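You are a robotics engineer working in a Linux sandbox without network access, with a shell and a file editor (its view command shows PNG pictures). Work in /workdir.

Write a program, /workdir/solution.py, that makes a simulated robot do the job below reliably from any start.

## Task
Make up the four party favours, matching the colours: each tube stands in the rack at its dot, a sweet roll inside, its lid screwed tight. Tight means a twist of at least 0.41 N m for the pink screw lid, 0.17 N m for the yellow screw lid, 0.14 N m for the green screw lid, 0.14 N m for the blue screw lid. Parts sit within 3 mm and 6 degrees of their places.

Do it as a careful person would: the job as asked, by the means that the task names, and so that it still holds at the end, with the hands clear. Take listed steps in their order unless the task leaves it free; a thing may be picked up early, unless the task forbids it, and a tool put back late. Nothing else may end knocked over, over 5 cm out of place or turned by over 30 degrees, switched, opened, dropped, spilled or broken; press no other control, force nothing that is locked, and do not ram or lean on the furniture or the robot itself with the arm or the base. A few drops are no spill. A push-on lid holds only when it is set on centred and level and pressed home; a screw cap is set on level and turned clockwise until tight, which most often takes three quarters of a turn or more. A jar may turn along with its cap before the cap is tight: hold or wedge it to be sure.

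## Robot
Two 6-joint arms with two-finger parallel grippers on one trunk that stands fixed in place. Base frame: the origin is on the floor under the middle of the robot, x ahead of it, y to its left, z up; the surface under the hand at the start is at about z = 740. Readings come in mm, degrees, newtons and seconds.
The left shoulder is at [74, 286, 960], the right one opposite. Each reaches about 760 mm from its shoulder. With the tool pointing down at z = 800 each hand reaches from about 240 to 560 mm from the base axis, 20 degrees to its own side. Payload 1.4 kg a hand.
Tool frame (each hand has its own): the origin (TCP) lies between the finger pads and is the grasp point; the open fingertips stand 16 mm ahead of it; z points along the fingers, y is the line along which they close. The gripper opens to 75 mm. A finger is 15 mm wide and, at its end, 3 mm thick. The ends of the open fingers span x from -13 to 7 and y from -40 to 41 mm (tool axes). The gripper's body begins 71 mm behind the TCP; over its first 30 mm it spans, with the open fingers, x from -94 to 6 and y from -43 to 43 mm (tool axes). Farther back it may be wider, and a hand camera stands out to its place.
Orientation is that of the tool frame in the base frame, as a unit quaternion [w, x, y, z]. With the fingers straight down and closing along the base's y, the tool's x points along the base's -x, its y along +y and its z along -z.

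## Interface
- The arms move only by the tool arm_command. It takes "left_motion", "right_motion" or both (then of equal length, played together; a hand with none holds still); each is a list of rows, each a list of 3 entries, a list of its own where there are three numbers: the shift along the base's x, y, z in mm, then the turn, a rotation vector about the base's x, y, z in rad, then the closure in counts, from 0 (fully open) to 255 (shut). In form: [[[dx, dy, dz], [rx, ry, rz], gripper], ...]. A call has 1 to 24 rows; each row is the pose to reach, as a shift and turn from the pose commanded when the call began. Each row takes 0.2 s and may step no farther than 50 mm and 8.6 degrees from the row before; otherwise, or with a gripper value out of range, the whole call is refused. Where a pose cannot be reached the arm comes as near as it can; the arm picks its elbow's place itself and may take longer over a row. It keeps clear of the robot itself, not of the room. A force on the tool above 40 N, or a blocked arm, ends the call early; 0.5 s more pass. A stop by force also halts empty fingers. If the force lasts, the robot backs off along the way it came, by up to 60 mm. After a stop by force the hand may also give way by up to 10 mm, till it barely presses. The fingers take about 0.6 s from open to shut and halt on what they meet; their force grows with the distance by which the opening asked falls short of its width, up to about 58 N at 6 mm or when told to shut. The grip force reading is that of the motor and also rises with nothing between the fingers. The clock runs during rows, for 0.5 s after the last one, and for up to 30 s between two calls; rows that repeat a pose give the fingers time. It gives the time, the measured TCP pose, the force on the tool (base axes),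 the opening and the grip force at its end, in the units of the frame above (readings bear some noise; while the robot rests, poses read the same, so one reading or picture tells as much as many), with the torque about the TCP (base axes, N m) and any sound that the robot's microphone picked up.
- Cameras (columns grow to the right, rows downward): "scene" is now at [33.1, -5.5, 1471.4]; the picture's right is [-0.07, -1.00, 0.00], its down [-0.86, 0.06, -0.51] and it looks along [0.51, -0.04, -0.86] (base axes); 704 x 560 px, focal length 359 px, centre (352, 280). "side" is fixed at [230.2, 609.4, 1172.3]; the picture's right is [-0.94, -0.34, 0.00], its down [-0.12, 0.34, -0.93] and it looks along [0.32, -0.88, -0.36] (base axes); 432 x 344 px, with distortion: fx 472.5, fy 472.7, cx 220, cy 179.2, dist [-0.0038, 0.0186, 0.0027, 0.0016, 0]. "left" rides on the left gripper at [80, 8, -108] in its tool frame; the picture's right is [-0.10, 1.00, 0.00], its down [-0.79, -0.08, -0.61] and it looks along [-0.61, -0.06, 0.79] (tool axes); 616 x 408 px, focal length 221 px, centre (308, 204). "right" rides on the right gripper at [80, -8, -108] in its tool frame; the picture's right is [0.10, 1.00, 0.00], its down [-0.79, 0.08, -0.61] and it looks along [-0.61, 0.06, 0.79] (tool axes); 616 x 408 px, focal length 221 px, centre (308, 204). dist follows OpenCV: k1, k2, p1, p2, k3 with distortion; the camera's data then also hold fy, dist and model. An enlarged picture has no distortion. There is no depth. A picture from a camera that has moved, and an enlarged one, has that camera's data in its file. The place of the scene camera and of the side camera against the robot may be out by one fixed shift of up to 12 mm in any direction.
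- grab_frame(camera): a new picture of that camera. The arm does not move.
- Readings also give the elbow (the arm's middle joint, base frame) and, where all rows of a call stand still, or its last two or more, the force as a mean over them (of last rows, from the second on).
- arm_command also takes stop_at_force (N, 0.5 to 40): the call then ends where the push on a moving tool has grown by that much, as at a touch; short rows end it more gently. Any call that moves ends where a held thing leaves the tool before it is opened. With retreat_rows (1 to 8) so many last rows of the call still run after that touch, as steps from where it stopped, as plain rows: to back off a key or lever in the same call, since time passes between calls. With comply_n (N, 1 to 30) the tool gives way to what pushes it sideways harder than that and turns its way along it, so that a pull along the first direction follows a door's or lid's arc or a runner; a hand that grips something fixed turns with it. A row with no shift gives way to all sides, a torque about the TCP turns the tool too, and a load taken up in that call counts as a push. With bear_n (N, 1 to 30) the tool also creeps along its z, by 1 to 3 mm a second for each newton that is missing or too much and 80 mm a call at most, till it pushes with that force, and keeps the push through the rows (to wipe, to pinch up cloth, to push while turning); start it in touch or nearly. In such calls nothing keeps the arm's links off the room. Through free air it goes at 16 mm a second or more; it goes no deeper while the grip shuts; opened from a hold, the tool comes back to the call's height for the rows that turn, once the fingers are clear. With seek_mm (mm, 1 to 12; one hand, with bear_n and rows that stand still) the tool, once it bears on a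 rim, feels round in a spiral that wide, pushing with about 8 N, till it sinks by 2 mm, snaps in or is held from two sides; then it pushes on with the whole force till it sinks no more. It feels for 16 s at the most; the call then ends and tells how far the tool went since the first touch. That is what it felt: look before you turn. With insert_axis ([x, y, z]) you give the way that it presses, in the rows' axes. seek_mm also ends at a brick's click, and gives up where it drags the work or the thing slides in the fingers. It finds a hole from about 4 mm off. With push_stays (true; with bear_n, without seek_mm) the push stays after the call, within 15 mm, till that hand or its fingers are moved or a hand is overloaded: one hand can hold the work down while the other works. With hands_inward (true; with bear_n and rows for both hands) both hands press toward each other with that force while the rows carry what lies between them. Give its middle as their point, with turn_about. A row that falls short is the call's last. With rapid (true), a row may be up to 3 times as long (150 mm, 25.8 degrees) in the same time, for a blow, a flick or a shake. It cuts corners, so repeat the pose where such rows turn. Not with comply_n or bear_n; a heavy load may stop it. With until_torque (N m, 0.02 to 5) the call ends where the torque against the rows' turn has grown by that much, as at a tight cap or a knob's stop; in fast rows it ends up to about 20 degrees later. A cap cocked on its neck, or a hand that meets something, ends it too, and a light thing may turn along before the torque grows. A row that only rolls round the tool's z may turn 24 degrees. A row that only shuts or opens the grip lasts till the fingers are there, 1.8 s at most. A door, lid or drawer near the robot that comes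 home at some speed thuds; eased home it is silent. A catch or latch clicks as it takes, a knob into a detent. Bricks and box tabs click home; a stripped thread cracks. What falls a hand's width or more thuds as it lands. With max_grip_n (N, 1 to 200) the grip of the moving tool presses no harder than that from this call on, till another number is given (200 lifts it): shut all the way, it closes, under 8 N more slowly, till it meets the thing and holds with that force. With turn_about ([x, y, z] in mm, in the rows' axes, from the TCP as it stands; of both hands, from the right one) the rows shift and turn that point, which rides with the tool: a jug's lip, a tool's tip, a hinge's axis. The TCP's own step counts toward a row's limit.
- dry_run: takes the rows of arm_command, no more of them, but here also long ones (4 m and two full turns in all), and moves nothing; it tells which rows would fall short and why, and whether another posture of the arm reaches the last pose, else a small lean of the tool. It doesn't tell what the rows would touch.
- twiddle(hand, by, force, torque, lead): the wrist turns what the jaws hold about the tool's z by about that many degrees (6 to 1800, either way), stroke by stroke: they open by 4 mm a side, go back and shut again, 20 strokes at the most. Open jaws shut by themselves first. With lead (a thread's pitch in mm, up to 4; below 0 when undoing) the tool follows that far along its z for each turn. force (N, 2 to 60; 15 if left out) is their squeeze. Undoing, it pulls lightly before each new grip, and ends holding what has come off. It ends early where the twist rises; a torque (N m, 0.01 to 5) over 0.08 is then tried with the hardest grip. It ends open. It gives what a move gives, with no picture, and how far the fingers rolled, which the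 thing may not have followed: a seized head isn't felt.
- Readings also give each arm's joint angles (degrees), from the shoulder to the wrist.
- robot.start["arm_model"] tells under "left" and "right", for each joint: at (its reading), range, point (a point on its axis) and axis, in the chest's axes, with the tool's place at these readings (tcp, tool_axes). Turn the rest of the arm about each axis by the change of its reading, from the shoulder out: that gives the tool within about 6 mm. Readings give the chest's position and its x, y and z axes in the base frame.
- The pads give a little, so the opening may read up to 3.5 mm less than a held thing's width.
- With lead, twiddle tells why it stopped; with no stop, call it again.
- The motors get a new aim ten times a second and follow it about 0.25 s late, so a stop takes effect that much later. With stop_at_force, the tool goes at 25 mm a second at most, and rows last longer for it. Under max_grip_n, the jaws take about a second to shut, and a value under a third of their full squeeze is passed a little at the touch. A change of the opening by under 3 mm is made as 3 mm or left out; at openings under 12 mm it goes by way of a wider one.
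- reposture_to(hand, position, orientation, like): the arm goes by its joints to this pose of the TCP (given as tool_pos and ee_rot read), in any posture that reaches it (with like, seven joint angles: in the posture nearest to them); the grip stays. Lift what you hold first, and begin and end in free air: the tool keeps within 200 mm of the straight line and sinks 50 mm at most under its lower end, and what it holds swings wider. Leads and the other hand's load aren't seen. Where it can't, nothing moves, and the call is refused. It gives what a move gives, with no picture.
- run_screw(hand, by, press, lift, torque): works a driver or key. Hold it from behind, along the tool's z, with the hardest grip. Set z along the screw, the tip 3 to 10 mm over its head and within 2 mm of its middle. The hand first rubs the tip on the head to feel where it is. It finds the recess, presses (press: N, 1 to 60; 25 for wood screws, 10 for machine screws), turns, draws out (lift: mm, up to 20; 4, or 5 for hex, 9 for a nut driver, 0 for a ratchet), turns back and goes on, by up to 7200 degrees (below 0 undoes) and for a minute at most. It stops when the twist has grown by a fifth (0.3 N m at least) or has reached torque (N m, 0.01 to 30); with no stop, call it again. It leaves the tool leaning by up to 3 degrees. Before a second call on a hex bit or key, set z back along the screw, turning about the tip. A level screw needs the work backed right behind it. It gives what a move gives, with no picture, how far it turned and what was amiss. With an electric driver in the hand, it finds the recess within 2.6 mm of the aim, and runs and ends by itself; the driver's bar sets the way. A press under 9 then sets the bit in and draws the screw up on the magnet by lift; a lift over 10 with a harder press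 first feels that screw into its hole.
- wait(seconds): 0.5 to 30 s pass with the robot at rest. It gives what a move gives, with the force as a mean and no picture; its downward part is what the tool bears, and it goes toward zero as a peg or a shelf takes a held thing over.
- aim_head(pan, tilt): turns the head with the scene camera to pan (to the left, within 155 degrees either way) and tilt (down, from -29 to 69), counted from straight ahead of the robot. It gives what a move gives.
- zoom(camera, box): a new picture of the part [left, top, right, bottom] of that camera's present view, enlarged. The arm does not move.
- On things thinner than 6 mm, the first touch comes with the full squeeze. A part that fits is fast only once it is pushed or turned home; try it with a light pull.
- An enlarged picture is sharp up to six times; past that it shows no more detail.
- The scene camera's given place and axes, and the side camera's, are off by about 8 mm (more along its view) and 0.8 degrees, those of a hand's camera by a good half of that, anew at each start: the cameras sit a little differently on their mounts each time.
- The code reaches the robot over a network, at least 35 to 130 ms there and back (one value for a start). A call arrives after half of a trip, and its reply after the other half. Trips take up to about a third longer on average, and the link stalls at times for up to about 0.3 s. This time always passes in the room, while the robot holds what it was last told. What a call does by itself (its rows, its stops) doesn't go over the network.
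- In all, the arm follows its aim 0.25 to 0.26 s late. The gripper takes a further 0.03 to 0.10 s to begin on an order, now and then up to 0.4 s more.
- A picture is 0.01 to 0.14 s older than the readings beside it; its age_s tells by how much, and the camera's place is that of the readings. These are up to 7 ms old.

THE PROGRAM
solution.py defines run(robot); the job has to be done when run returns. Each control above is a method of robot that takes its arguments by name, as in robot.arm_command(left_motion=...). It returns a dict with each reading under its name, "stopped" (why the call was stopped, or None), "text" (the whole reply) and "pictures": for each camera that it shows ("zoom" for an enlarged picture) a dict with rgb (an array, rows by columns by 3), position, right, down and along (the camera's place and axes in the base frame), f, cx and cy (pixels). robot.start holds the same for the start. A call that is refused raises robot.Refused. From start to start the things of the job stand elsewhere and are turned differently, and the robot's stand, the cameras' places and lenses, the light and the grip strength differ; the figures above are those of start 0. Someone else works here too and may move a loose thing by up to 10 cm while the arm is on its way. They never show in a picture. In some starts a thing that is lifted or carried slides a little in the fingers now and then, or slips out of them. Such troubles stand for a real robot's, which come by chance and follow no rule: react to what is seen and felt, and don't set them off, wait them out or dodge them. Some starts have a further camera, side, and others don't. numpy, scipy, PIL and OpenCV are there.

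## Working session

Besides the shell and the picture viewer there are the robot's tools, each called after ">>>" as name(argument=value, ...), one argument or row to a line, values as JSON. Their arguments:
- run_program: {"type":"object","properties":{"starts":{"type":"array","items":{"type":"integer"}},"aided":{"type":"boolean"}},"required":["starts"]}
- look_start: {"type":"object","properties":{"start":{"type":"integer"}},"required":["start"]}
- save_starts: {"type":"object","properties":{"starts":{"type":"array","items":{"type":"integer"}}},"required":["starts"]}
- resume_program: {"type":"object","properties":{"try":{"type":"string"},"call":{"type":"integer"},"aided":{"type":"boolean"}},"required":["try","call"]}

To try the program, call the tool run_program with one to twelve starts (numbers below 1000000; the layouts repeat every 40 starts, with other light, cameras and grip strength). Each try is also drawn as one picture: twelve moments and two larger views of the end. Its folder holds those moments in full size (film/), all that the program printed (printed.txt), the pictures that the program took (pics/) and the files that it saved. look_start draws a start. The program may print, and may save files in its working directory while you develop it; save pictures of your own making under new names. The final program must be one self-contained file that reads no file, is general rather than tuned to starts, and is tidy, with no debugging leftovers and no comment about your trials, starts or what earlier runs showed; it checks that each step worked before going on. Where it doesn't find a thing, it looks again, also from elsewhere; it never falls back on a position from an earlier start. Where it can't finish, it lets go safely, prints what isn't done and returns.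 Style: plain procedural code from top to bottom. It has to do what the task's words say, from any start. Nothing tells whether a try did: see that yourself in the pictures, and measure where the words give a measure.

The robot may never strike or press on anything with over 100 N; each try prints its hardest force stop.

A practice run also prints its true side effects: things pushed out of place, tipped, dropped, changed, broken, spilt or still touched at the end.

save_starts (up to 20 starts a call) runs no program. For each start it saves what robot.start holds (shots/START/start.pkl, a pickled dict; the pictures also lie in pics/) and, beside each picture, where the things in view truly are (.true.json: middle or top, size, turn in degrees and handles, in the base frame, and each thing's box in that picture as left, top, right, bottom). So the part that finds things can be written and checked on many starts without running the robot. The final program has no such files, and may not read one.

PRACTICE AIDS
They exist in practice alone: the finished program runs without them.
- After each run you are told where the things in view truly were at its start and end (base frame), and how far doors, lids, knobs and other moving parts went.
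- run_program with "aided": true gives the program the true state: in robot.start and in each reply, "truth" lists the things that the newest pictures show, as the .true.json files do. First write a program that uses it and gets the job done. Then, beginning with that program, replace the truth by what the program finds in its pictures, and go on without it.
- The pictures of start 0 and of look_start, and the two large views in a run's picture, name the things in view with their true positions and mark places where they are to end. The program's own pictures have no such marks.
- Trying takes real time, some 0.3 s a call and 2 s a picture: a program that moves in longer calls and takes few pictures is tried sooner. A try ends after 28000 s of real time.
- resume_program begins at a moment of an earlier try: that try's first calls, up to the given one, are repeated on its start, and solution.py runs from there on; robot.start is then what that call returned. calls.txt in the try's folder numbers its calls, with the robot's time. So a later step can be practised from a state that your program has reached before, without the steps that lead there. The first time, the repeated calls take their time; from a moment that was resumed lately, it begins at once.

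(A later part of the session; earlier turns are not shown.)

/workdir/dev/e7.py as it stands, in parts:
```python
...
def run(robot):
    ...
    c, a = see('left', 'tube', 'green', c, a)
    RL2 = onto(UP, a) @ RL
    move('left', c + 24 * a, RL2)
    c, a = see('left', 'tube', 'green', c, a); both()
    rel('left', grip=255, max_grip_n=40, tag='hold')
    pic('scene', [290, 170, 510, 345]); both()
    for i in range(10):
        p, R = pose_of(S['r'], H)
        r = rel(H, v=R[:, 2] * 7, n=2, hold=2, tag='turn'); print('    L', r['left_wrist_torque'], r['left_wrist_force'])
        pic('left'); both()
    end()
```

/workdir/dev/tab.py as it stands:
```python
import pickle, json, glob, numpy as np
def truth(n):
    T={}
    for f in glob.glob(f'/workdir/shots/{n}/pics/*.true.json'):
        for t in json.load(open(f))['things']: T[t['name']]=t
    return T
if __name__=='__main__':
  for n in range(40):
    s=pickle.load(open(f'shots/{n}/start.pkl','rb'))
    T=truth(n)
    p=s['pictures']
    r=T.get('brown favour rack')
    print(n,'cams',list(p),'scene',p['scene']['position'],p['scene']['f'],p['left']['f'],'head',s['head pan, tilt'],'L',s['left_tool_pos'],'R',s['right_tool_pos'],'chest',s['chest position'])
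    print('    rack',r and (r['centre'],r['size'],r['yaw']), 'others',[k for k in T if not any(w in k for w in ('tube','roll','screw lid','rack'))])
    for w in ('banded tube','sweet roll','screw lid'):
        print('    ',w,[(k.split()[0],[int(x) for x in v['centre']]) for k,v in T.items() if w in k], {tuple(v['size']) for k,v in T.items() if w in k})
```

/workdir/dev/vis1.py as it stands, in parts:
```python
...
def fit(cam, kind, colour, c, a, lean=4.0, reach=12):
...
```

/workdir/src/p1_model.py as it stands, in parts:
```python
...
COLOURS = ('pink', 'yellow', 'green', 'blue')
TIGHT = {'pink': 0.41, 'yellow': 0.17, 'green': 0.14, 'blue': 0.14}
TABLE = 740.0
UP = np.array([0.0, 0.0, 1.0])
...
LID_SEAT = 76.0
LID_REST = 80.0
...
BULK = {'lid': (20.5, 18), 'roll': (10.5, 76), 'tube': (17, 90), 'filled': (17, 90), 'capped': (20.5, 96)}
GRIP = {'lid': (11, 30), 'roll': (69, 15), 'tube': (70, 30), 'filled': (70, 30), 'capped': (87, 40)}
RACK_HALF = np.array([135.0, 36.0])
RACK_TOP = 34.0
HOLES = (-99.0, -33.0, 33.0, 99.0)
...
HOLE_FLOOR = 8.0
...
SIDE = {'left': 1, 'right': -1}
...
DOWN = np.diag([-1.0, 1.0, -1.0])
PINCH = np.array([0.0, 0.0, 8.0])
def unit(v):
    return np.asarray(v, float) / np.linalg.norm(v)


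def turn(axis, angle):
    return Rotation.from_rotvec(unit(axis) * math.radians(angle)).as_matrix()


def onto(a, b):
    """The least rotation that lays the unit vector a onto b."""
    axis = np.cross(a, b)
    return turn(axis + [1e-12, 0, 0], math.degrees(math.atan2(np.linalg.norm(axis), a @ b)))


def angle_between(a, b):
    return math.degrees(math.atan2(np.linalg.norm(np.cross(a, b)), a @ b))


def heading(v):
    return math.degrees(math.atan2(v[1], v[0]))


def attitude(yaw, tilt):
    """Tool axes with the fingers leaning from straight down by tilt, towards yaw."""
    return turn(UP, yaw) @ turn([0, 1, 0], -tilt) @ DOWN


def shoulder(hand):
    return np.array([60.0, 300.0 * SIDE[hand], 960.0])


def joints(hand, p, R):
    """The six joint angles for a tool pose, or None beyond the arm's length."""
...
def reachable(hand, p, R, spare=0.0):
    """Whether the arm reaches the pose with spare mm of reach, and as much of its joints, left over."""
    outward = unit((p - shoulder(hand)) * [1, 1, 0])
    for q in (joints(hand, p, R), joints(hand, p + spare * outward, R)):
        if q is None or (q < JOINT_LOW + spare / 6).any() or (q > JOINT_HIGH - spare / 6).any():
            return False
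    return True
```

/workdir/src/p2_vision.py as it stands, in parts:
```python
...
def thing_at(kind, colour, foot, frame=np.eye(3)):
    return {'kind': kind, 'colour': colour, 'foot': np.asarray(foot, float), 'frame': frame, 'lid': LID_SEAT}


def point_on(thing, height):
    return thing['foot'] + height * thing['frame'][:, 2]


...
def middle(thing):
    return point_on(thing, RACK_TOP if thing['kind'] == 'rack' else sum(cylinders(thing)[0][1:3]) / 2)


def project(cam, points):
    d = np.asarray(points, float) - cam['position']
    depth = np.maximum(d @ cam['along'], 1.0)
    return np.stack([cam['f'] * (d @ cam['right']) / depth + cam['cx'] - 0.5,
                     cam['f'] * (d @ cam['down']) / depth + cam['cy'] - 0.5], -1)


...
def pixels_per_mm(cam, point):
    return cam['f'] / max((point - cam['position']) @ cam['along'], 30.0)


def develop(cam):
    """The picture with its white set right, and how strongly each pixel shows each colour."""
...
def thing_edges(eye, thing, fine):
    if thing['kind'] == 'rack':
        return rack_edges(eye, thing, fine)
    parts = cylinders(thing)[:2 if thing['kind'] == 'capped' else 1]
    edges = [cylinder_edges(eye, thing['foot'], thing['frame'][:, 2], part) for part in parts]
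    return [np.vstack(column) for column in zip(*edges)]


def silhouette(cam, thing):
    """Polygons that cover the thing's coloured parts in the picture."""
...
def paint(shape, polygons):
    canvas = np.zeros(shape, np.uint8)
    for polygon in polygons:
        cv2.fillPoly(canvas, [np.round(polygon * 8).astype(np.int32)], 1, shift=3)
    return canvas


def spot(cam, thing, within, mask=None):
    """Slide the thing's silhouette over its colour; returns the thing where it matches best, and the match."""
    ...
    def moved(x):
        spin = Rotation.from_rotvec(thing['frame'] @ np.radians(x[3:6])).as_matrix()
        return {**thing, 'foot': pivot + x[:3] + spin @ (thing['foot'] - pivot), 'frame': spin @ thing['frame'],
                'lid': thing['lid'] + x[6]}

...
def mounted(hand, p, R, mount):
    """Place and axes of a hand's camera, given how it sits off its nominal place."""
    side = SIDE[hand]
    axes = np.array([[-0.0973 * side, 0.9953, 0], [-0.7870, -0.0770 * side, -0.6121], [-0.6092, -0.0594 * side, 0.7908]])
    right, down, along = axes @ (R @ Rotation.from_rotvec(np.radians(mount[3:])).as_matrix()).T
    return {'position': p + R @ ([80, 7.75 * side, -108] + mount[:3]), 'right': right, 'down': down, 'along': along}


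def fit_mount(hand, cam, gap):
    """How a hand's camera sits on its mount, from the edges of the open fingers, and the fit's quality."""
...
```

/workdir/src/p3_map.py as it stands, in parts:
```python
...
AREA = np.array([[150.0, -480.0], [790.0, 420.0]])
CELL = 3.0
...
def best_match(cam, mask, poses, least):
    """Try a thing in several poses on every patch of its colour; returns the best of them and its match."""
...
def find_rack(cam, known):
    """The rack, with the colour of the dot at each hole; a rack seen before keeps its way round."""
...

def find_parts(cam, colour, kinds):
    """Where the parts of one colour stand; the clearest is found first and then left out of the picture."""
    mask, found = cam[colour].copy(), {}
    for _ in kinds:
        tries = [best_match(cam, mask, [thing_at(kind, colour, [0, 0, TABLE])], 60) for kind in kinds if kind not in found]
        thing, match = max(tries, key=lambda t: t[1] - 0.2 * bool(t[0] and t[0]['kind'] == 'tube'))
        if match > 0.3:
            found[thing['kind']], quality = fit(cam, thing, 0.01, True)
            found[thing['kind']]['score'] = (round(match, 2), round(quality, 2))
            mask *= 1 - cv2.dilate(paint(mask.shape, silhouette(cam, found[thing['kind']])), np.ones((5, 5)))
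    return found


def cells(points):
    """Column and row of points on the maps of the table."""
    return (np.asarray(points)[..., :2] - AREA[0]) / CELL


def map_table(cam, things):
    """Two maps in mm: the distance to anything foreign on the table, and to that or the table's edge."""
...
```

```bash
cd /workdir && python3 - <<'E'
s=open('src/p3_map.py').read()
a=s.index('def find_parts'); b=s.index('def cells')
s=s[:a]+'''def find_kinds(cam, colour, kinds):
    """These kinds of thing in one colour, clearest first, and how much of the colour they account for."""
    mask, found, account = cam[colour].copy(), {}, 0.0
    for _ in kinds:
        tries = [best_match(cam, mask, [thing_at(kind, colour, [0, 0, TABLE])], 60) for kind in kinds if kind not in found]
        thing, match = max(tries, key=lambda t: t[1] - 0.2 * bool(t[0] and t[0]['kind'] == 'tube'))
        if match < 0.5:
            return {}, 0.0
        found[thing['kind']] = fit(cam, thing, 0.01, True)[0]
        covered = paint(mask.shape, silhouette(cam, found[thing['kind']]))
        account += covered.sum() * (match - 0.4)
        mask *= 1 - cv2.dilate(covered, np.ones((5, 5)))
    return found, account


def hole(rack, colour):
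    return rack['foot'] + rack['frame'] @ [rack['dots'][colour], 0, HOLE_FLOOR]


def find_parts(cam, colour, rack):
    """The parts of one colour by kind: all loose, the roll in the tube, the lid on too, or that in the rack."""
    racked = thing_at('capped', colour, hole(rack, colour))
    if spot(cam, racked, 4)[1] > 0.5:
        return {'racked': racked}
    return max((find_kinds(cam, colour, kinds) for kinds in (('lid', 'roll', 'tube'), ('lid', 'filled'), ('capped',))),
               key=lambda found: found[1])[0]


'''+s[b:]
s+='''

def map_value(grid, points):
    column, row = np.clip(np.round(cells(points)), 0, np.array(grid.shape[::-1]) - 1).astype(int).T
    return grid[row, column]
'''
open('src/p3_map.py','w').write(s)
E
cat > src/p4_plan.py <<'E'


# ---------------------------------------------------------------- planning grasps and paths

FOREIGN_HEIGHT = 75.0
ROOMY = 8.0
TILTS = (0, 10, 20, 30, 40, 50, 58, 65)
OTHER = {'left': 'right', 'right': 'left'}


def box_points(low, high):
    return list(itertools.product(*(np.linspace(a, b, int((b - a) / 14) + 2) for a, b in zip(low, high))))


def hand_points(gap):
    """Points on the fingers, body, wrist and camera, in the tool frame."""
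    points = []
    for z, side in itertools.product((16, 8, 0, -10, -20, -30, -40, -52, -62), (-1, 1)):
        back = np.interp(z, [-52, -40, -20, 0, 16], [-90, -57, -35, -17, -6])
        thick = np.interp(z, [-57, -40, -20, 0, 16], [29, 20, 12, 6, 3])
        points += [(x, side * (gap / 2 + y), z) for x in np.linspace(back, 8, int((8 - back) / 12) + 2) for y in (0, thick)]
    points += box_points((-94, -43, -71), (8, 43, -71)) + box_points((74, -20, -127), (98, 20, -103))
    points += [(x, 0, -85 - x / 4) for x in range(8, 80, 12)] + box_points((5, -45, -200), (15, 45, -140))
    return np.array(points)


def body_points(thing):
    """Points on the outside of a thing."""
    radius, height = BULK[thing['kind']]
    ring = [(radius * math.cos(a), radius * math.sin(a)) for a in np.arange(10) * math.pi / 5]
    return thing['foot'] + np.array([(x, y, z) for x, y in ring for z in np.linspace(0, height, 4)]) @ thing['frame'].T


def opening(kind):
    return 2 * BULK[kind][0] + (16 if kind == 'lid' else 18)


def clearance(world, points, *ignored):
    """The least distance from the points to anything that stands on the table."""
    least = np.hypot(map_value(world['foreign'], points), np.maximum(points[:, 2] - TABLE - FOREIGN_HEIGHT, 0)).min()
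    for thing in world['things']:
        if not any(thing is other for other in ignored):
            half, (radius, height) = (RACK_HALF, (0, RACK_TOP)) if thing['kind'] == 'rack' else (0, BULK[thing['kind']])
            local = np.abs((points - point_on(thing, height / 2)) @ thing['frame'])
            aside = np.maximum(np.hypot(*np.maximum(local[:, :2] - half, 0).T) - radius, 0)
            least = min(least, np.hypot(aside, np.maximum(local[:, 2] - height / 2, 0)).min())
    return least


def grasp_point(thing, R):
    """Where the tool goes to pinch the thing; at a low thing it stays back so that the fingertips clear its base."""
    p = point_on(thing, GRIP[thing['kind']][0]) - R @ PINCH
    tips = p + np.array(list(itertools.product((-6, 8), (0,), (16,)))) @ R.T
    return p + UP * max(0.0, body_points(thing)[:, 2].min() + 3.5 - tips[:, 2].min())


def best_grasp(world, hand, thing, tilt, *ignored):
    """The best way round the thing to grip it at this tilt: its worth, its clearance and the tool's axes."""
    points = hand_points(opening(thing['kind']))
    best = (-1e9, -1.0, None)
    for yaw in range(0, 360, 12):
        R = thing['frame'] @ attitude(yaw, tilt)
        p = grasp_point(thing, R)
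        if reachable(hand, p, R, 20) and reachable(hand, p + 55 * UP, R, 20):
            placed = p + points @ R.T
            if placed[points[:, 2] < -15, 2].min() > TABLE + 12:
                room = clearance(world, placed, *ignored)
                q = joints(hand, p, R)
                worth = min(room, 18) - 0.03 * abs(q[5]) - 0.04 * abs(q[4] - 90)
                best = max(best, (worth, room, R), key=lambda grasp: grasp[0])
    return best


def plan_transfer(world, thing, foot, target=None):
    """The hand and the tool's axes at both ends for standing the thing at foot, with the least clearance."""
    there = {**thing, 'foot': foot, 'frame': np.eye(3)}
    best = {'worth': -1e9, 'room': -1.0}
    for hand, tilt in itertools.product(SIDE, TILTS):
        if 18 - 0.1 * abs(tilt) > best['worth']:
            start = best_grasp(world, hand, thing, tilt, thing)
            end = best_grasp(world, hand, there, tilt, thing, target) if start[1] >= 0 else start
            worth = min(start[0], end[0]) - 0.1 * abs(tilt)
            if end[1] >= 0 and worth > best['worth']:
                best = {'worth': worth, 'room': min(start[1], end[1]), 'hand': hand, 'thing': thing, 'foot': foot,
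                        'target': target, 'start': start[2], 'end': end[2]}
    return best


def stroke_yaws(hand, foot):
    """The yaws between which a hand above this place screws a lid down."""
    ahead = heading(foot - shoulder(hand))
    return ahead + 88, ahead - 88


def screwing_hand(world, tube):
    """The hand that can best turn a lid on this tube from straight above, if any can."""
    points = hand_points(opening('capped'))
    for hand in sorted(SIDE, key=lambda hand: np.linalg.norm(tube['foot'] - shoulder(hand))):
        p = tube['foot'] + (GRIP['capped'][0] + PINCH[2]) * UP
        axes = [attitude(yaw, 0) for yaw in np.linspace(*stroke_yaws(hand, p), 9)]
        if (all(reachable(hand, p + 40 * UP, R, 15) for R in axes)
                and clearance(world, np.vstack([p + points @ R.T for R in axes]), tube) > ROOMY):
            return hand
    return None


def free_spots(world, thing, near):
    """Places where the thing could stand, the roomiest and nearest to a point first."""
    spots = []
    for x, y in itertools.product(*(np.arange(low, high, 15.0) for low, high in AREA.T)):
        foot = np.array([x, y, TABLE])
        edge = map_value(world['room'], foot)
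        if edge > 36 and x < world['rack']['foot'][0]:
            room = min(clearance(world, foot[None] + 10 * UP, thing), edge + 10)
            if room > 36:
                spots.append((min(room, 70) - 0.06 * np.linalg.norm(foot - near), foot))
    return [foot for _, foot in sorted(spots, key=lambda spot: -spot[0])]


def plan_move_aside(world, thing, near, suits, tries=6):
    """A transfer of the thing to a free spot where it suits."""
    best, tried = {'worth': -1e9, 'room': -1.0}, []
    for foot in free_spots(world, thing, near):
        if all(np.linalg.norm(foot - other) > 40 for other in tried + [thing['foot']]):
            there = {**thing, 'foot': foot, 'frame': np.eye(3)}
            verdict = suits({**world, 'things': [there if t is thing else t for t in world['things']]}, there)
            if verdict:
                tried.append(foot)
                best = max(best, plan_transfer(world, thing, foot), key=lambda plan: plan['worth'])
                if best['room'] >= ROOMY or len(tried) == tries:
                    break
    return best


def plan_meeting(world, hand, favour):
    """Where the other hand can hold the lifted favour from the side, and the yaws left to this hand there."""
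    other, points = OTHER[hand], hand_points(60)
    best = None
    for dx, dy, z in itertools.product(range(-120, 121, 30), range(-180, 181, 30), range(830, 940, 15)):
        foot = np.array([favour['foot'][0] + dx, favour['foot'][1] + dy, z])
        cost = z + 0.15 * math.hypot(dx, dy) - 1.5 * min(map_value(world['room'], foot), 80)
        if best and cost >= best['cost']:
            continue
        ahead = heading(foot - shoulder(other))
        R = attitude(ahead, 86)
        path = [foot + HOLD_HEIGHT * UP - back * R[:, 2] for back in (0, 35, 70)]
        if not all(reachable(other, p, R, 25) for p in path):
            continue
        p = foot + (GRIP['capped'][0] + PINCH[2]) * UP
        yaws = [yaw for yaw in ahead + np.arange(60, -61, -10) if reachable(hand, p + 10 * UP, attitude(yaw, 0), 20)]
        if len(yaws) > 7 and clearance(world, np.vstack([p + points @ R.T for p in path]), favour) > 25:
            best = {'cost': cost, 'foot': foot, 'side': R, 'yaws': (yaws[0], yaws[-1])}
    return best


def sweep(hand, start, end, shares):
    """Poses between two poses, going round the shoulder; the tool's lean is kept apart from its yaw."""
    ends = []
    for p, R in (start, end):
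        d = p - shoulder(hand)
        quaternion = Rotation.from_matrix(R @ DOWN).as_quat()
        yaw = math.degrees(2 * math.atan2(quaternion[2], quaternion[3]))
        lean = Rotation.from_matrix(turn(UP, -yaw) @ R @ DOWN).as_rotvec()
        ends.append(np.array([math.hypot(d[0], d[1]), heading(d), d[2], (yaw - heading(d) + 180) % 360 - 180, *lean]))
    poses = []
    for share in shares:
        radius, azimuth, z, twist, *lean = ends[0] + share * (ends[1] - ends[0])
        poses.append((shoulder(hand) + turn(UP, azimuth) @ [radius, 0, z],
                      turn(UP, azimuth + twist) @ Rotation.from_rotvec(lean).as_matrix() @ DOWN))
    return poses


def raised(hand, pose, z):
    """The pose at a greater height, drawn in as far as the arm needs there."""
    p, R = pose
    inward = unit((shoulder(hand) - p) * [1, 1, 0])
    for back in range(0, 200, 10):
        higher = np.array([p[0], p[1], max(z, p[2])]) + back * inward
        if reachable(hand, higher, R, 6):
            break
    return higher, R


def plan_path(world, hand, start, end, points, shift, *ignored):
    """Waypoints up, across and down, as low as leaves good clearance for the points that ride with the tool."""
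    def room(pose):
        return clearance(world, pose[0] - shift + points @ pose[1].T, *ignored)

    ends = [(pose[0], room(pose)) for pose in (start, end)]
    best = (-1e9, [end])
    for z in np.arange(max(start[0][2], end[0][2]), 1041, 20):
        way = [start, raised(hand, start, z), raised(hand, end, z), end]
        margin = 0.0
        for a, b in zip(way, way[1:]):
            steps = int(np.linalg.norm(b[0] - a[0]) / 20 + Rotation.from_matrix(b[1] @ a[1].T).magnitude() * 6) + 2
            for p, R in sweep(hand, a, b, np.linspace(0, 1, steps)[1:]):
                needed = min([25] + [gap - 3 + 0.4 * np.linalg.norm((p - at)[:2]) for at, gap in ends])
                margin = min(margin, room((p, R)) - needed - 5 * (not reachable(hand, p, R)))
        if margin > best[0]:
            best = (margin, way[1:])
        if margin >= 0:
            break
    return best[1]
E
sed -i "s/^RACK_HALF = /HOLD_HEIGHT = 20.0\nRACK_HALF = /" src/p1_model.py
cat > dev/tplan.py <<'E'
import sys, pickle, glob, time
sys.path.insert(0,'/workdir/dev')
from tab import truth
for f in ('p1_model','p2_vision','p3_map','p4_plan'): exec(open(f'/workdir/src/{f}.py').read())
np.set_printoptions(precision=0, suppress=True, linewidth=200)
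def world_of(n):
    T = truth(n); r = T['brown favour rack']
    rack = {**thing_at('rack', 'brown', [*r['centre'][:2], 740], turn(UP, r['yaw'])), 'dots': dict(zip(COLOURS, HOLES))}
    parts = {c: {k: thing_at(k, c, [*T[c + ' ' + nm]['centre'][:2], 740]) for k, nm in (('lid', 'screw lid'), ('roll', 'sweet roll'), ('tube', 'banded tube'))} for c in COLOURS}
    sx, sy = np.array(T['pink soap box']['centre'][:2]) - [358, 210]
    x, y = np.meshgrid(*(np.arange(low, high, CELL) for low, high in AREA.T)); x = x - sx; y = y - sy
    top = (x > 245) & (y > -312)
    foreign = (abs(x - 358) < 46) & (abs(y - 210) < 29) | (abs(x - 343) < 30) & (abs(y - 305) < 30) | (abs(x - 463) < 30) & (abs(y - 275) < 52) | (x > 540) & (y > 195) & (y < 330)
    w = {'rack': rack, 'parts': parts, 'foreign': CELL * cv2.distanceTransform((~foreign).astype(np.uint8), cv2.DIST_L2, 5), 'room': CELL * cv2.distanceTransform((top & ~foreign).astype(np.uint8), cv2.DIST_L2, 5)}
    w['things'] = [rack] + [t for p in parts.values() for t in p.values()]
    return w
E
cat > src/p5_motion.py <<'E'


# ---------------------------------------------------------------- moving and looking

NOW = {}
HANDS = {}


def tool(hand):
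    w, x, y, z = NOW[hand + '_ee_rot']
    return np.array(NOW[hand + '_tool_pos'], float), Rotation.from_quat([x, y, z, w]).as_matrix()


def gap(hand):
    return NOW[hand + '_finger_gap']


def require(condition, trouble):
    """Break off the present step unless the condition holds."""
    if not condition:
        raise RuntimeError(trouble)


def play(robot, hand, poses, **options):
    """Send poses as rows. They count from the pose read, which takes out the sag of the arm."""
    p0, R0 = tool(hand)
    rows = [[(p - p0).tolist(), Rotation.from_matrix(R @ R0.T).as_rotvec().tolist(), HANDS[hand]['closure']] for p, R in poses]
    NOW.update(robot.arm_command(**{hand + '_motion': rows}, **options))
    if HANDS[hand]['load']:
        if gap(hand) < BULK[HANDS[hand]['load']['kind']][0]:
            HANDS[hand]['load'] = None
            require(False, 'it slipped out of the fingers')
    return NOW['stopped']


def try_move(robot, hand, p, R, step=45, **options):
    """Go to a pose, easing in and out; returns why the arm stopped short, if it did."""
    for _ in range(6):
        start = tool(hand)
        poses = sweep(hand, start, (p, R), np.linspace(0, 1, 9))
        length = sum(max(np.linalg.norm(b[0] - a[0]) / step, np.degrees(Rotation.from_matrix(b[1] @ a[1].T).magnitude()) / 7.5)
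                     for a, b in zip(poses, poses[1:]))
        count = int(length * math.pi / 2) + 1
        shares = 0.5 - 0.5 * np.cos(np.linspace(0, math.pi, min(count, 22) + 1)[1:])
        poses = sweep(hand, start, (p, R), shares * min(1.0, 22 / count))
        stopped = play(robot, hand, poses + poses[-1:], **options)
        if stopped or count <= 22:
            return stopped
    return None


def move(robot, hand, p, R, within=None, **options):
    """Go to a pose, and correct what the arm's friction leaves till it is within so many mm."""
    for _ in range(4 if within else 1):
        stopped = try_move(robot, hand, p, R, **options)
        require(not stopped, f'the {hand} hand was stopped: {stopped}')
        error = np.linalg.norm(tool(hand)[0] - p)
        if within and error < within:
            break
    require(error < 20, f'the {hand} hand fell short')


def shift_by(robot, hand, step, **options):
    p, R = tool(hand)
    move(robot, hand, p + step, R, **options)


def set_gap(robot, hand, width):
    HANDS[hand].update(closure=int(round(255 * (1 - min(width, 75) / 75))), load=None)
    play(robot, hand, [tool(hand)] * 2)


def squeeze(robot, hand, thing, force):
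    """Shut the fingers on a thing, check its width and note how it lies in the hand."""
    HANDS[hand]['closure'] = 255
    play(robot, hand, [tool(hand)] * 3, max_grip_n=force)
    require(gap(hand) > 8, 'the fingers shut on nothing')
    take(hand, thing)


def take(hand, thing):
    p, R = tool(hand)
    HANDS[hand]['load'] = {**thing, 'foot': R.T @ (thing['foot'] - p), 'frame': R.T @ thing['frame']}


def held(hand):
    """The hand's load where it is now."""
    p, R = tool(hand)
    load = HANDS[hand]['load']
    return {**load, 'foot': p + R @ load['foot'], 'frame': R @ load['frame']}


def pose_to_stand(hand, foot, axis, R):
    """The tool pose, with axes near R, at which the hand's load stands at foot along axis."""
    load = HANDS[hand]['load']
    R = onto(R @ load['frame'][:, 2], axis) @ R
    return foot - R @ load['foot'], R


def travel(robot, world, hand, p, R, *ignored):
    """Go to a pose over whatever stands in the way."""
    load = HANDS[hand]['load']
    points = np.vstack([hand_points(gap(hand))] + ([body_points(load)] if load else []))
    for waypoint in plan_path(world, hand, tool(hand), (p, R), points, HANDS[hand]['shift'], *ignored):
        if np.linalg.norm(waypoint[0] - tool(hand)[0]) > 4 or not np.allclose(waypoint[1], tool(hand)[1], atol=0.03):
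            move(robot, hand, *waypoint, step=28 if load else 45)


def park(robot, world, hand):
    """Take a hand out of the scene camera's view."""
    p, R = np.array([250.0, 430.0 * SIDE[hand], 1020.0]), attitude(0, 0)
    if np.linalg.norm(tool(hand)[0] - p) > 30:
        if world:
            travel(robot, world, hand, p, R)
        else:
            move(robot, hand, p, R)


def zoom(robot, camera, box):
    picture = robot.zoom(camera=camera, box=[float(side) for side in box])['pictures']['zoom']
    return {key: picture[key] if key == 'rgb' else np.array(picture[key], float)
            for key in ('rgb', 'position', 'right', 'down', 'along', 'f', 'cx', 'cy')}


def look(robot, hand, points, margin):
    """A picture from a hand's camera, enlarged to show the points with a margin in mm."""
    lens = robot.start['pictures'][hand]
    place = mounted(hand, *tool(hand), HANDS[hand]['mount'])
    view = {**lens, **place}
    size = np.array(lens['rgb'].shape[1::-1], float)
    pixels = np.clip(project(view, points), 0, size)
    extent = np.ptp(pixels, axis=0) + 2 * margin * pixels_per_mm(view, np.mean(points, 0))
    half = size / 2 * np.clip((extent / size).max(), 1 / 6, 1)
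    centre = np.clip((pixels.min(0) + pixels.max(0)) / 2, half, size - half)
    return develop({**zoom(robot, hand, [*(centre - half), *(centre + half)]), **place})


def outline_points(thing):
    """Points round the parts of a thing by which it is recognised."""
    return thing_edges(thing['foot'] + [-300, 0, 300], thing, False)[0]


def locate(cam, thing, within):
    """The thing as a hand's camera shows it, near where it is expected."""
    seen, match = spot(cam, thing, within)
    seen, quality = fit(cam, seen)
    if quality < 0.6 or np.linalg.norm(middle(seen) - middle(thing)) > 6:
        again, match = spot(cam, seen, 8)
        seen, quality = max((seen, quality), fit(cam, again, 8.0), key=lambda result: result[1])
    require(match > 0.3 and quality > 0.33, f"the {thing['colour']} {thing['kind']} isn't where it was")
    return seen


def see(robot, hand, thing, within):
    return locate(look(robot, hand, outline_points(thing), within + 6), thing, within)


def calibrate(robot, hand):
    """Measure how the hand's camera sits, against its own fingers over the pale table."""
    side, results = SIDE[hand], []
    set_gap(robot, hand, 75)
    for y, yaw, tilt in ((230, -50, 0), (200, -20, 0), (230, -30, 45)):
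        move(robot, hand, np.array([270.0, y * side, 980.0]), attitude(yaw * side, tilt))
        results.append(fit_mount(hand, develop(zoom(robot, hand, [178, 110, 438, 282])), gap(hand)))
        if results[-1][1] > 0.65:
            break
    HANDS[hand]['mount'] = max(results, key=lambda result: result[1])[0]


def scene_picture(robot, columns):
    """The table as one large picture, joined from enlarged parts of the scene camera's view."""
    lens = NOW['scene']
    corners = [[x, y, z] for x, z in ((AREA[0, 0] + 20, TABLE), (AREA[1, 0] - 20, TABLE + 90)) for y in AREA[:, 1] * 0.92]
    size = np.array(lens['rgb'].shape[1::-1], float)
    pixels = np.clip(project(lens, corners), 0, size)
    low, extent = pixels.min(0), np.ptp(pixels, axis=0)
    rows = columns - 1
    tile = size * max(extent[0] / columns / size[0], extent[1] / rows / size[1]) * (1.02 if rows > 1 else 1)
    cam = None
    for y, x in itertools.product(np.linspace(0, extent[1] - tile[1], rows), np.linspace(0, extent[0] - tile[0], columns)):
        corner = np.clip(low + [x, y], 0, size - tile)
        part = zoom(robot, 'scene', [*corner, *(corner + tile)])
        cam = cam or {**part, 'rgb': np.zeros((*(extent * size / tile)[::-1].astype(int), 3), np.uint8)}
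        warp = np.array([[1, 0, cam['cx'] - part['cx']], [0, 1, cam['cy'] - part['cy']]])
        cv2.warpAffine(part['rgb'], warp, cam['rgb'].shape[1::-1], cam['rgb'], borderMode=cv2.BORDER_TRANSPARENT)
    return develop(cam)


def view_from_hand(robot, world, hand, y):
    """A picture of the table from a raised hand, in the scene camera's reckoning."""
    p = np.array([260.0, y, 1000.0])
    move(robot, hand, p, attitude(0, 0))
    cam = look(robot, hand, [p + [200, 0, -250]], 1000)
    park(robot, world, hand)
    return {**cam, 'position': cam['position'] - HANDS[hand]['shift']}


def survey(robot, old):
    """Map the table with the hands out of the way; what isn't found is sought closer up, then from the hands."""
    for hand in SIDE:
        park(robot, old, hand)
    rack, parts, scene = old and old['rack'], {}, None
    for columns, hand in ((2, None), (3, None), (0, 'right'), (0, 'left')):
        cam = view_from_hand(robot, old, hand, 150.0 * SIDE[hand]) if hand else scene_picture(robot, columns)
        scene = scene or cam
        if not (rack and hand):
            rack = find_rack(cam, rack)
        for colour in COLOURS:
            if rack and not parts.get(colour):
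                parts[colour] = find_parts(cam, colour, rack)
        if rack and all(parts.values()):
            break
    require(rack, "the rack isn't to be seen")
    things = [rack] + [thing for found in parts.values() for thing in found.values()]
    foreign, room = map_table(scene, things)
    return {'rack': rack, 'parts': parts, 'things': things, 'foreign': foreign, 'room': room}
E
cat > src/p6_job.py <<'E'


# ---------------------------------------------------------------- the steps of the job

def as_read(hand, thing):
    """A mapped thing where this hand should find it; its readings and the map differ by some mm."""
    return {**thing, 'foot': thing['foot'] + HANDS[hand]['shift']}


def first_sight(hand, thing, seen):
    """Learn the difference between this hand and the map; if it has jumped, the thing has been moved."""
    shift = middle(seen) - middle(thing)
    jump = np.linalg.norm(shift - HANDS[hand]['shift'])
    HANDS[hand]['shift'] = shift
    require(jump < (28 if HANDS[hand]['sighted'] else 50), f"the {thing['colour']} {thing['kind']} has moved")
    HANDS[hand]['sighted'] = True


def over(thing, R, clear):
    """The grasp pose, raised till the fingertips are so far above the thing."""
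    p = grasp_point(thing, R)
    tips = p[2] + min((R @ [x, 0, 16])[2] for x in (-6, 8))
    return p + UP * (body_points(thing)[:, 2].max() + clear - tips), R


def approach(robot, world, hand, thing, R):
    """Bring the open hand just above a mapped thing; returns it as seen, and the tool's axes set true to it."""
    set_gap(robot, hand, opening(thing['kind']))
    travel(robot, world, hand, *over(as_read(hand, thing), R, 35))
    seen = see(robot, hand, as_read(hand, thing), 45)
    first_sight(hand, thing, seen)
    R = onto(thing['frame'][:, 2], seen['frame'][:, 2]) @ R
    move(robot, hand, *over(seen, R, 8))
    return seen, R


def close_in(robot, hand, thing, R, force):
    """From just above a thing that must be lying still, come down round it and grip it."""
    seen = see(robot, hand, thing, 12)
    require(np.linalg.norm(middle(seen) - middle(thing)) < 9, f"the {thing['colour']} {thing['kind']} is moving")
    R = onto(thing['frame'][:, 2], seen['frame'][:, 2]) @ R
    if np.linalg.norm(over(seen, R, 8)[0] - tool(hand)[0]) > 4:
        move(robot, hand, *over(seen, R, 8))
    move(robot, hand, grasp_point(seen, R), R, 1.2, stop_at_force=18)
    squeeze(robot, hand, seen, force)
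    require(abs(gap(hand) + 1 - 2 * BULK[seen['kind']][0]) < 4, 'the grip has the wrong width')
    return seen


def lift(robot, hand, height):
    """Raise the load and see how it hangs."""
    shift_by(robot, hand, height * UP, step=15)
    take(hand, see(robot, hand, held(hand), 10))


def let_go(robot, hand):
    """Open the fingers and draw them up off the load."""
    thing = held(hand)
    set_gap(robot, hand, opening(thing['kind']) - 4)
    R = tool(hand)[1]
    shift_by(robot, hand, UP * (over(thing, R, 25)[0] - grasp_point(thing, R))[2], step=20)
    return thing


def lower_till_touch(robot, hand, depth):
    """Go down till the load bears on something, at most so far."""
    p, R = tool(hand)
    for _ in range(4):
        if not try_move(robot, hand, p - depth * UP, R, 5, stop_at_force=6):
            return
        before = tool(hand)[0][2]
        try_move(robot, hand, tool(hand)[0] - 4 * UP, R, 2)
        if before - tool(hand)[0][2] < 2:
            try_move(robot, hand, tool(hand)[0] + 3 * UP, R, 2)
            return


def stand_on_table(robot, world, hand, foot, R, *ignored):
    """Carry the load to a free spot and leave it there."""
    travel(robot, world, hand, *pose_to_stand(hand, foot + HANDS[hand]['shift'] + 30 * UP, UP, R), *ignored)
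    take(hand, see(robot, hand, held(hand), 10))
    move(robot, hand, *pose_to_stand(hand, foot + HANDS[hand]['shift'] + 18 * UP, UP, R))
    lower_till_touch(robot, hand, 40)
    let_go(robot, hand)


def socket(target, colour):
    """The middle of the opening that takes the load, and its axis."""
    if target['kind'] == 'rack':
        return hole(target, colour) + (RACK_TOP - HOLE_FLOOR) * target['frame'][:, 2], target['frame'][:, 2]
    return point_on(target, BULK['tube'][1]), target['frame'][:, 2]


def sight_both(robot, hand, target, within):
    """Measure the load and its target in one picture; returns the target and the load's foot from its opening."""
    load = held(hand)
    mouth = socket(target, load['colour'])[0]
    around = mouth + np.array([[-40, -60, 0], [40, 60, 0]]) if target['kind'] == 'rack' else outline_points(target)
    cam = look(robot, hand, np.vstack([outline_points(load), around]), 200 if target['kind'] == 'rack' and within > 20 else within)
    load = locate(cam, load, 8)
    take(hand, load)
    if target['kind'] != 'rack':
        cam = {**cam, load['colour']: cam[load['colour']] * (1 - paint(cam['value'].shape, silhouette(cam, load)))}
    target = locate(cam, target, within) if within > 20 else fit(cam, target)[0]
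    mouth, axis = socket(target, load['colour'])
    offset = load['foot'] - mouth
    return target, offset @ axis, np.linalg.norm(np.cross(offset, axis))


def line_up(robot, hand, target, R, height, tolerance):
    """Bring the load's foot to a height over the target's opening till the camera shows it centred."""
    for _ in range(5):
        mouth, axis = socket(target, HANDS[hand]['load']['colour'])
        move(robot, hand, *pose_to_stand(hand, mouth + height * axis, axis, R), 0.8, step=10)
        before = target
        target, high, aside = sight_both(robot, hand, target, 10)
        require(np.linalg.norm(middle(target) - middle(before)) < 9, f"the {target['kind']} is moving")
        if aside < tolerance and abs(high - height) < 2.5:
            return target
    require(aside < 2 * tolerance, f"the load won't line up with the {target['kind']}")
    return target


def bring_over(robot, world, plan):
    """Carry the load over its target and sight that."""
    hand, target = plan['hand'], plan['target']
    mouth = socket(as_read(hand, target), plan['thing']['colour'])[0]
    travel(robot, world, hand, *pose_to_stand(hand, mouth + 28 * UP, UP, plan['end']), plan['thing'])
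    seen = sight_both(robot, hand, as_read(hand, target), 40)[0]
    first_sight(hand, target, seen)
    return seen


def put_roll_in(robot, world, plan):
    hand, R = plan['hand'], plan['end']
    tube = line_up(robot, hand, bring_over(robot, world, plan), R, 6, 2.0)
    load = HANDS[hand]['load']
    tips = min((np.array([x, 0, 16]) - load['foot']) @ load['frame'][:, 2] for x in (-6, 8))
    tube = line_up(robot, hand, tube, R, 3.5 - tips, 1.0)
    let_go(robot, hand)


def put_lid_on(robot, world, plan):
    hand, R = plan['hand'], plan['end']
    tube = line_up(robot, hand, bring_over(robot, world, plan), R, 4, 0.9)
    tube = line_up(robot, hand, tube, R, -4, 1.5)
    mouth, axis = socket(tube, tube['colour'])
    move(robot, hand, *pose_to_stand(hand, point_on(tube, LID_REST - 1), axis, R), step=3)
    let_go(robot, hand)


def put_in_rack(robot, world, plan):
    hand, R = plan['hand'], plan['end']
    rack = line_up(robot, hand, bring_over(robot, world, plan), R, 12, 2.0)
    for _ in range(4):
        rack = line_up(robot, hand, rack, R, 3, 0.8)
        mouth, axis = socket(rack, plan['thing']['colour'])
        try_move(robot, hand, *pose_to_stand(hand, mouth - 7 * axis, axis, R), 3)
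        rack, high, _ = sight_both(robot, hand, rack, 10)
        if high < -3.5:
            break
    require(high < -3.5, "the tube won't go into its hole")
    mouth, axis = socket(rack, plan['thing']['colour'])
    try_move(robot, hand, *pose_to_stand(hand, mouth - (RACK_TOP - HOLE_FLOOR) * axis, axis, R), 4)
    let_go(robot, hand)


def transfer(robot, world, plan):
    """Pick a thing up and put it where the plan says."""
    hand, thing = plan['hand'], plan['thing']
    close_in(robot, hand, *approach(robot, world, hand, thing, plan['start']), GRIP[thing['kind']][1])
    lift(robot, hand, 22)
    if plan['target'] is None:
        stand_on_table(robot, world, hand, plan['foot'], plan['end'], thing)
    else:
        {'roll': put_roll_in, 'lid': put_lid_on, 'capped': put_in_rack}[thing['kind']](robot, world, plan)


def screw_down(robot, world, hand, favour):
    """Run the lid down its thread while pressing the tube on the table; ends gripping the lid."""
    first, last = stroke_yaws(hand, favour['foot'])
    seen, R = approach(robot, world, hand, favour, attitude(first, 0))
    for stroke in range(5):
        seen = close_in(robot, hand, seen, R, GRIP['capped'][1])
        p, R = tool(hand)
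        stopped = play(robot, hand, [(p, turn(R[:, 2], angle) @ R) for angle in np.linspace(0, first - last, 23)[1:]], bear_n=15)
        require(not stopped, f'the lid would not turn: {stopped}')
        if stroke >= 2:
            seen = see(robot, hand, {**seen, 'lid': LID_SEAT}, 10)
            if seen['lid'] < LID_SEAT + 1.5 or stroke == 4:
                break
        set_gap(robot, hand, opening('capped'))
        move(robot, hand, over(seen, R, 14)[0], tool(hand)[1])
        move(robot, hand, *over(seen, R, 8))
    take(hand, seen)


def twist_on(hand):
    """The twist between the two hands."""
    return (NOW[hand + '_wrist_torque'][2] - NOW[OTHER[hand] + '_wrist_torque'][2]) / 2


def hold_from_side(robot, world, hand, favour, R):
    """Grip the foot of a favour that hangs in the other hand."""
    set_gap(robot, hand, 62)
    p = point_on(favour, HOLD_HEIGHT)
    ahead = heading(R[:, 2])
    inner = p - 230 * unit(R[:, 2] * [1, 1, 0])
    move(robot, hand, np.array([inner[0], inner[1], 1000.0]), attitude(ahead, 35))
    move(robot, hand, p - 70 * R[:, 2], R)
    for back, within in ((32, 45), (2, 12)):
        favour = see(robot, hand, favour, within)
        true = onto(UP, favour['frame'][:, 2]) @ R
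        move(robot, hand, point_on(favour, HOLD_HEIGHT) - back * true[:, 2], true, 1.0, step=15)
    squeeze(robot, hand, favour, 200)
    require(abs(gap(hand) + 1 - 2 * BULK['tube'][0]) < 4, 'the grip has the wrong width')


def tighten(robot, hand, colour, span):
    """Turn the lid against the other hand, stroke by stroke, till the twist shows that it is tight."""
    R_first, straining = tool(hand)[1], 0
    for _ in range(7):
        squeeze(robot, hand, held(hand), 200)
        p, R = tool(hand)
        turned = 0.0
        while turned < span - 6:
            play(robot, hand, [(p, turn(R[:, 2], turned + angle) @ R) for angle in (3, 6, 6)])
            turned = np.degrees(Rotation.from_matrix(tool(hand)[1] @ R.T).as_rotvec() @ R[:, 2])
            straining += twist_on(hand) > TIGHT[colour] + 0.04
            if twist_on(hand) > TIGHT[colour] + 0.2 or straining > 8:
                return
        favour = held(hand)
        set_gap(robot, hand, opening('capped') - 4)
        move(robot, hand, p, R_first)
        favour = see(robot, hand, favour, 10)
        R = onto(-R_first[:, 2], favour['frame'][:, 2]) @ R_first
        move(robot, hand, grasp_point(favour, R), R, 1.0)
        take(hand, favour)
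    require(False, "the lid won't get tight")


def release_side(robot, hand):
    """Open the hand that holds from the side and draw it back."""
    set_gap(robot, hand, 62)
    p, R = tool(hand)
    move(robot, hand, p - 70 * R[:, 2], R)
    inner = p - 230 * unit(R[:, 2] * [1, 1, 0])
    move(robot, hand, np.array([inner[0], inner[1], 1000.0]), attitude(heading(R[:, 2]), 35))
    park(robot, None, hand)


def close_favour(robot, world, hand, favour, tight):
    """Screw a resting lid down, tighten it in the air and stand the favour back."""
    meeting = plan_meeting(world, hand, favour)
    require(meeting, 'there is no room for both hands')
    screw_down(robot, world, hand, favour)
    lift(robot, hand, 32)
    first, last = meeting['yaws']
    travel(robot, world, hand, *pose_to_stand(hand, meeting['foot'] + HANDS[hand]['shift'], held(hand)['frame'][:, 2], attitude(first, 0)), favour)
    other = OTHER[hand]
    hold_from_side(robot, world, other, as_read(other, {**favour, 'foot': meeting['foot']}), meeting['side'])
    tighten(robot, hand, favour['colour'], first - last)
    tight.add(favour['colour'])
    release_side(robot, other)
    stand_on_table(robot, world, hand, favour['foot'], tool(hand)[1], favour)


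def recover(robot, world):
    """After a step has been broken off: put down what the hands hold and raise them."""
    for hand in sorted(SIDE, key=lambda hand: -tool(hand)[1][2, 2]):
        if HANDS[hand]['load'] and HANDS[OTHER[hand]]['load']:
            release_side(robot, hand)
        elif HANDS[hand]['load']:
            load = held(hand)
            mapped = world['parts'][load['colour']].get(load['kind'])
            shift_by(robot, hand, 20 * UP)
            stand_on_table(robot, world, hand, mapped['foot'], tool(hand)[1], mapped)
        elif tool(hand)[0][2] < 900:
            set_gap(robot, hand, max(gap(hand), 40))
            move(robot, hand, *raised(hand, tool(hand), tool(hand)[0][2] + 40))


# ---------------------------------------------------------------- choosing what to do

def next_step(world, colour, tight):
    """The next step for one colour, as a plan with its clearance."""
    parts, rack = world['parts'][colour], world['rack']
    if 'capped' in parts and colour not in tight:
        hand = screwing_hand(world, parts['capped'])
        return {'room': ROOMY if hand else -1.0, 'hand': hand, 'screw': parts['capped']}
    if 'capped' in parts:
        thing, foot, target = parts['capped'], hole(rack, colour), rack
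    else:
        target = parts.get('tube') or parts['filled']
        if not screwing_hand(world, target):
            return plan_move_aside(world, target, np.array([380.0, 0, TABLE]), screwing_hand)
        thing = parts.get('roll') or parts['lid']
        foot = point_on(target, 30 if 'roll' in parts else LID_REST)
    plan = plan_transfer(world, thing, foot, target)
    return plan


def choose_step(world, tight, setbacks):
    """The step that has room, for the favour that is furthest on and has given the least trouble."""
    open_colours = [colour for colour in COLOURS if world['parts'][colour] and 'racked' not in world['parts'][colour]]
    plans = []
    for colour in sorted(open_colours, key=lambda colour: (setbacks[colour] // 3, len(world['parts'][colour]))):
        if setbacks[colour] < 9:
            plans.append({**next_step(world, colour, tight), 'colour': colour})
            if plans[-1]['room'] >= ROOMY:
                return plans[-1]
    return max((plan for plan in plans if plan['room'] > 1), key=lambda plan: plan['room'], default=None)


def run(robot):
    NOW.update(robot.start)
    for hand in SIDE:
        HANDS[hand] = {'closure': 0, 'load': None, 'mount': np.zeros(6), 'shift': np.zeros(3), 'sighted': False}
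    for hand in sorted(SIDE, key=lambda hand: abs(tool(hand)[0][1])):
        calibrate(robot, hand)
        park(robot, None, hand)
    NOW.update(robot.aim_head(pan=0, tilt=60))
    NOW['scene'] = robot.grab_frame(camera='scene')['pictures']['scene']

    world, tight, setbacks = None, set(), dict.fromkeys(COLOURS, 0)
    for _ in range(60):
        world = survey(robot, world)
        tight -= {colour for colour in COLOURS if len(world['parts'][colour]) > 1}
        plan = choose_step(world, tight, setbacks)
        if not plan:
            break
        try:
            if 'screw' in plan:
                close_favour(robot, world, plan['hand'], plan['screw'], tight)
            else:
                transfer(robot, world, plan)
        except (RuntimeError, robot.Refused) as trouble:
            print(f"{plan['colour']}: {trouble}; looking again")
            setbacks[plan['colour']] += 1
            recover(robot, world)

    undone = [colour for colour in COLOURS if colour not in tight or 'racked' not in world['parts'][colour]]
    print('Not finished: ' + ', '.join(undone) if undone else 'All four favours are tight and stand in the rack.')
E
cat > dev/tsim.py <<'E'
exec(open('/workdir/dev/tplan.py').read())
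for f in ('p5_motion','p6_job'): exec(open(f'/workdir/src/{f}.py').read())
def tilt_of(R): return round(angle_between(R[:, 2], -UP))
for n in [int(a) for a in sys.argv[1:]] or range(40):
    try: w = world_of(n)
    except KeyError as e: print(n, 'missing', e); continue
    tight = set(); out = []; t0 = time.time()
    for _ in range(40):
        plan = choose_step(w, tight, dict.fromkeys(COLOURS, 0))
        if not plan: break
        c = plan['colour']; P = w['parts'][c]
        if 'screw' in plan:
            m = plan_meeting(w, plan['hand'], plan['screw']); tight.add(c)
            out.append('S%s[%s]' % (plan['hand'][0], m and '%d,%d' % (m['foot'][2], m['yaws'][0] - m['yaws'][1])))
        else:
            t = plan['thing']; out.append('%s.%s%s%s%d/%d' % (c[0], t['kind'][0], '' if plan['target'] else '>', plan['hand'][0].upper(), tilt_of(plan['end']), min(plan['room'], 99)))
            if plan['target'] is None: P[t['kind']] = {**t, 'foot': plan['foot']}
            elif t['kind'] == 'roll': del P['roll']; P['filled'] = {**P.pop('tube'), 'kind': 'filled'}
            elif t['kind'] == 'lid': del P['lid']; P['capped'] = {**P.pop('filled'), 'kind': 'capped'}
            else: P['racked'] = {**P.pop('capped'), 'foot': plan['foot']}
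        w['things'] = [w['rack']] + [t for p in w['parts'].values() for t in p.values()]
    print(n, 'OK' if all('racked' in p for p in w['parts'].values()) else 'STUCK', '%.0fs' % (time.time() - t0), *out)
E
timeout 550 python3 dev/tsim.py 0 1 2 3 6 10 13 18 24 27 35 39
```

```text
0 OK 3s p.rR30/27 p.lR0/19 Sl[875,70] p.cR30/21 y.rR40/31 y.lL30/21 Sl[830,100] y.cL65/21 g.rR10/32 g.lR10/19 Sl[860,90] g.cL50/20 b.t>L20/61 b.rR10/59 b.lL0/20 Sl[830,80] b.cL40/21
1 OK 2s p.rR40/17 p.lL20/22 Sl[845,100] p.cL30/23 y.t>L10/23 y.rR40/38 y.lL0/24 Sl[845,100] y.cR50/21 g.rR20/47 g.lL10/35 Sl[830,100] g.cR40/22 b.t>L20/44 b.rR10/54 b.lR10/23 Sr[845,70] b.cR40/22
2 OK 3s p.rR20/38 p.lR40/14 Sl[830,100] p.cL40/29 y.t>L30/24 y.rR10/30 y.lR10/18 Sl[830,100] y.cR58/18 g.t>L10/24 g.rR10/44 g.lR20/19 Sl[830,100] g.cR50/18 b.t>L10/47 b.rR0/40 b.lL0/72 Sl[830,80] b.cR50/18
3 OK 2s p.rR10/19 p.lR0/21 Sl[845,80] p.cL40/37 y.rL30/17 y.lL10/18 Sl[845,100] y.cR40/19 g.rR30/40 g.lL10/25 Sl[845,100] g.cR30/18 b.rR20/99 b.lR20/26 Sl[830,70] b.cR30/18
6 missing 'pink soap box'
10 OK 2s p.rR10/24 p.lR10/18 Sr[860,90] p.cR20/18 y.rR20/18 y.lL10/19 Sl[845,70] y.cR20/19 g.t>L0/18 g.rR0/32 g.lR0/33 Sl[845,100] g.cR0/22 b.t>L10/23 b.rR0/70 b.lR0/36 Sl[830,80] b.cR0/18
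13 OK 2s p.rR50/17 p.lR20/23 Sl[845,70] p.cR40/44 y.rL30/32 y.lL20/22 Sl[845,90] y.cL58/17 g.rR50/25 g.lL20/18 Sl[845,110] g.cL58/19 b.rL40/74 b.lL0/96 Sl[830,100] b.cL58/20
18 OK 2s p.rR10/31 p.lR10/25 Sl[860,80] p.cL10/55 y.rL0/37 y.lL0/18 Sl[860,90] y.cL20/19 g.rL20/27 g.lL10/18 Sl[860,100] g.cL30/19 b.rL20/54 b.lL0/31 Sl[830,100] b.cL40/17
24 OK 2s p.rR0/22 p.lR0/23 Sr[845,110] p.cR20/20 y.t>R50/17 y.rR20/30 y.lL20/21 Sl[830,90] y.cR0/29 g.rR0/55 g.lR0/31 Sl[845,90] g.cR0/34 b.t>R30/58 b.rR10/80 b.lR0/18 Sl[830,80] b.cR0/20
27 missing 'pink soap box'
35 OK 2s p.rR0/40 p.lR0/21 Sl[830,70] p.cR20/28 y.t>L20/32 y.rR0/34 y.lL10/24 Sl[830,80] y.cR0/31 g.rR0/29 g.lR0/20 Sl[830,90] g.cR0/25 b.t>R0/18 b.rR0/26 b.lR0/68 Sl[830,80] b.cR0/19
39 OK 2s p.t>L20/43 p.rR10/20 p.lR40/17 Sl[845,70] p.cL58/49 y.rL20/25 y.lL20/8 Sl[845,110] y.cL65/11 g.rR40/20 g.lL0/22 Sl[860,70] g.cR58/19 b.t>L10/71 b.rR10/71 b.lL10/24 Sr[830,70] b.cR50/19
```

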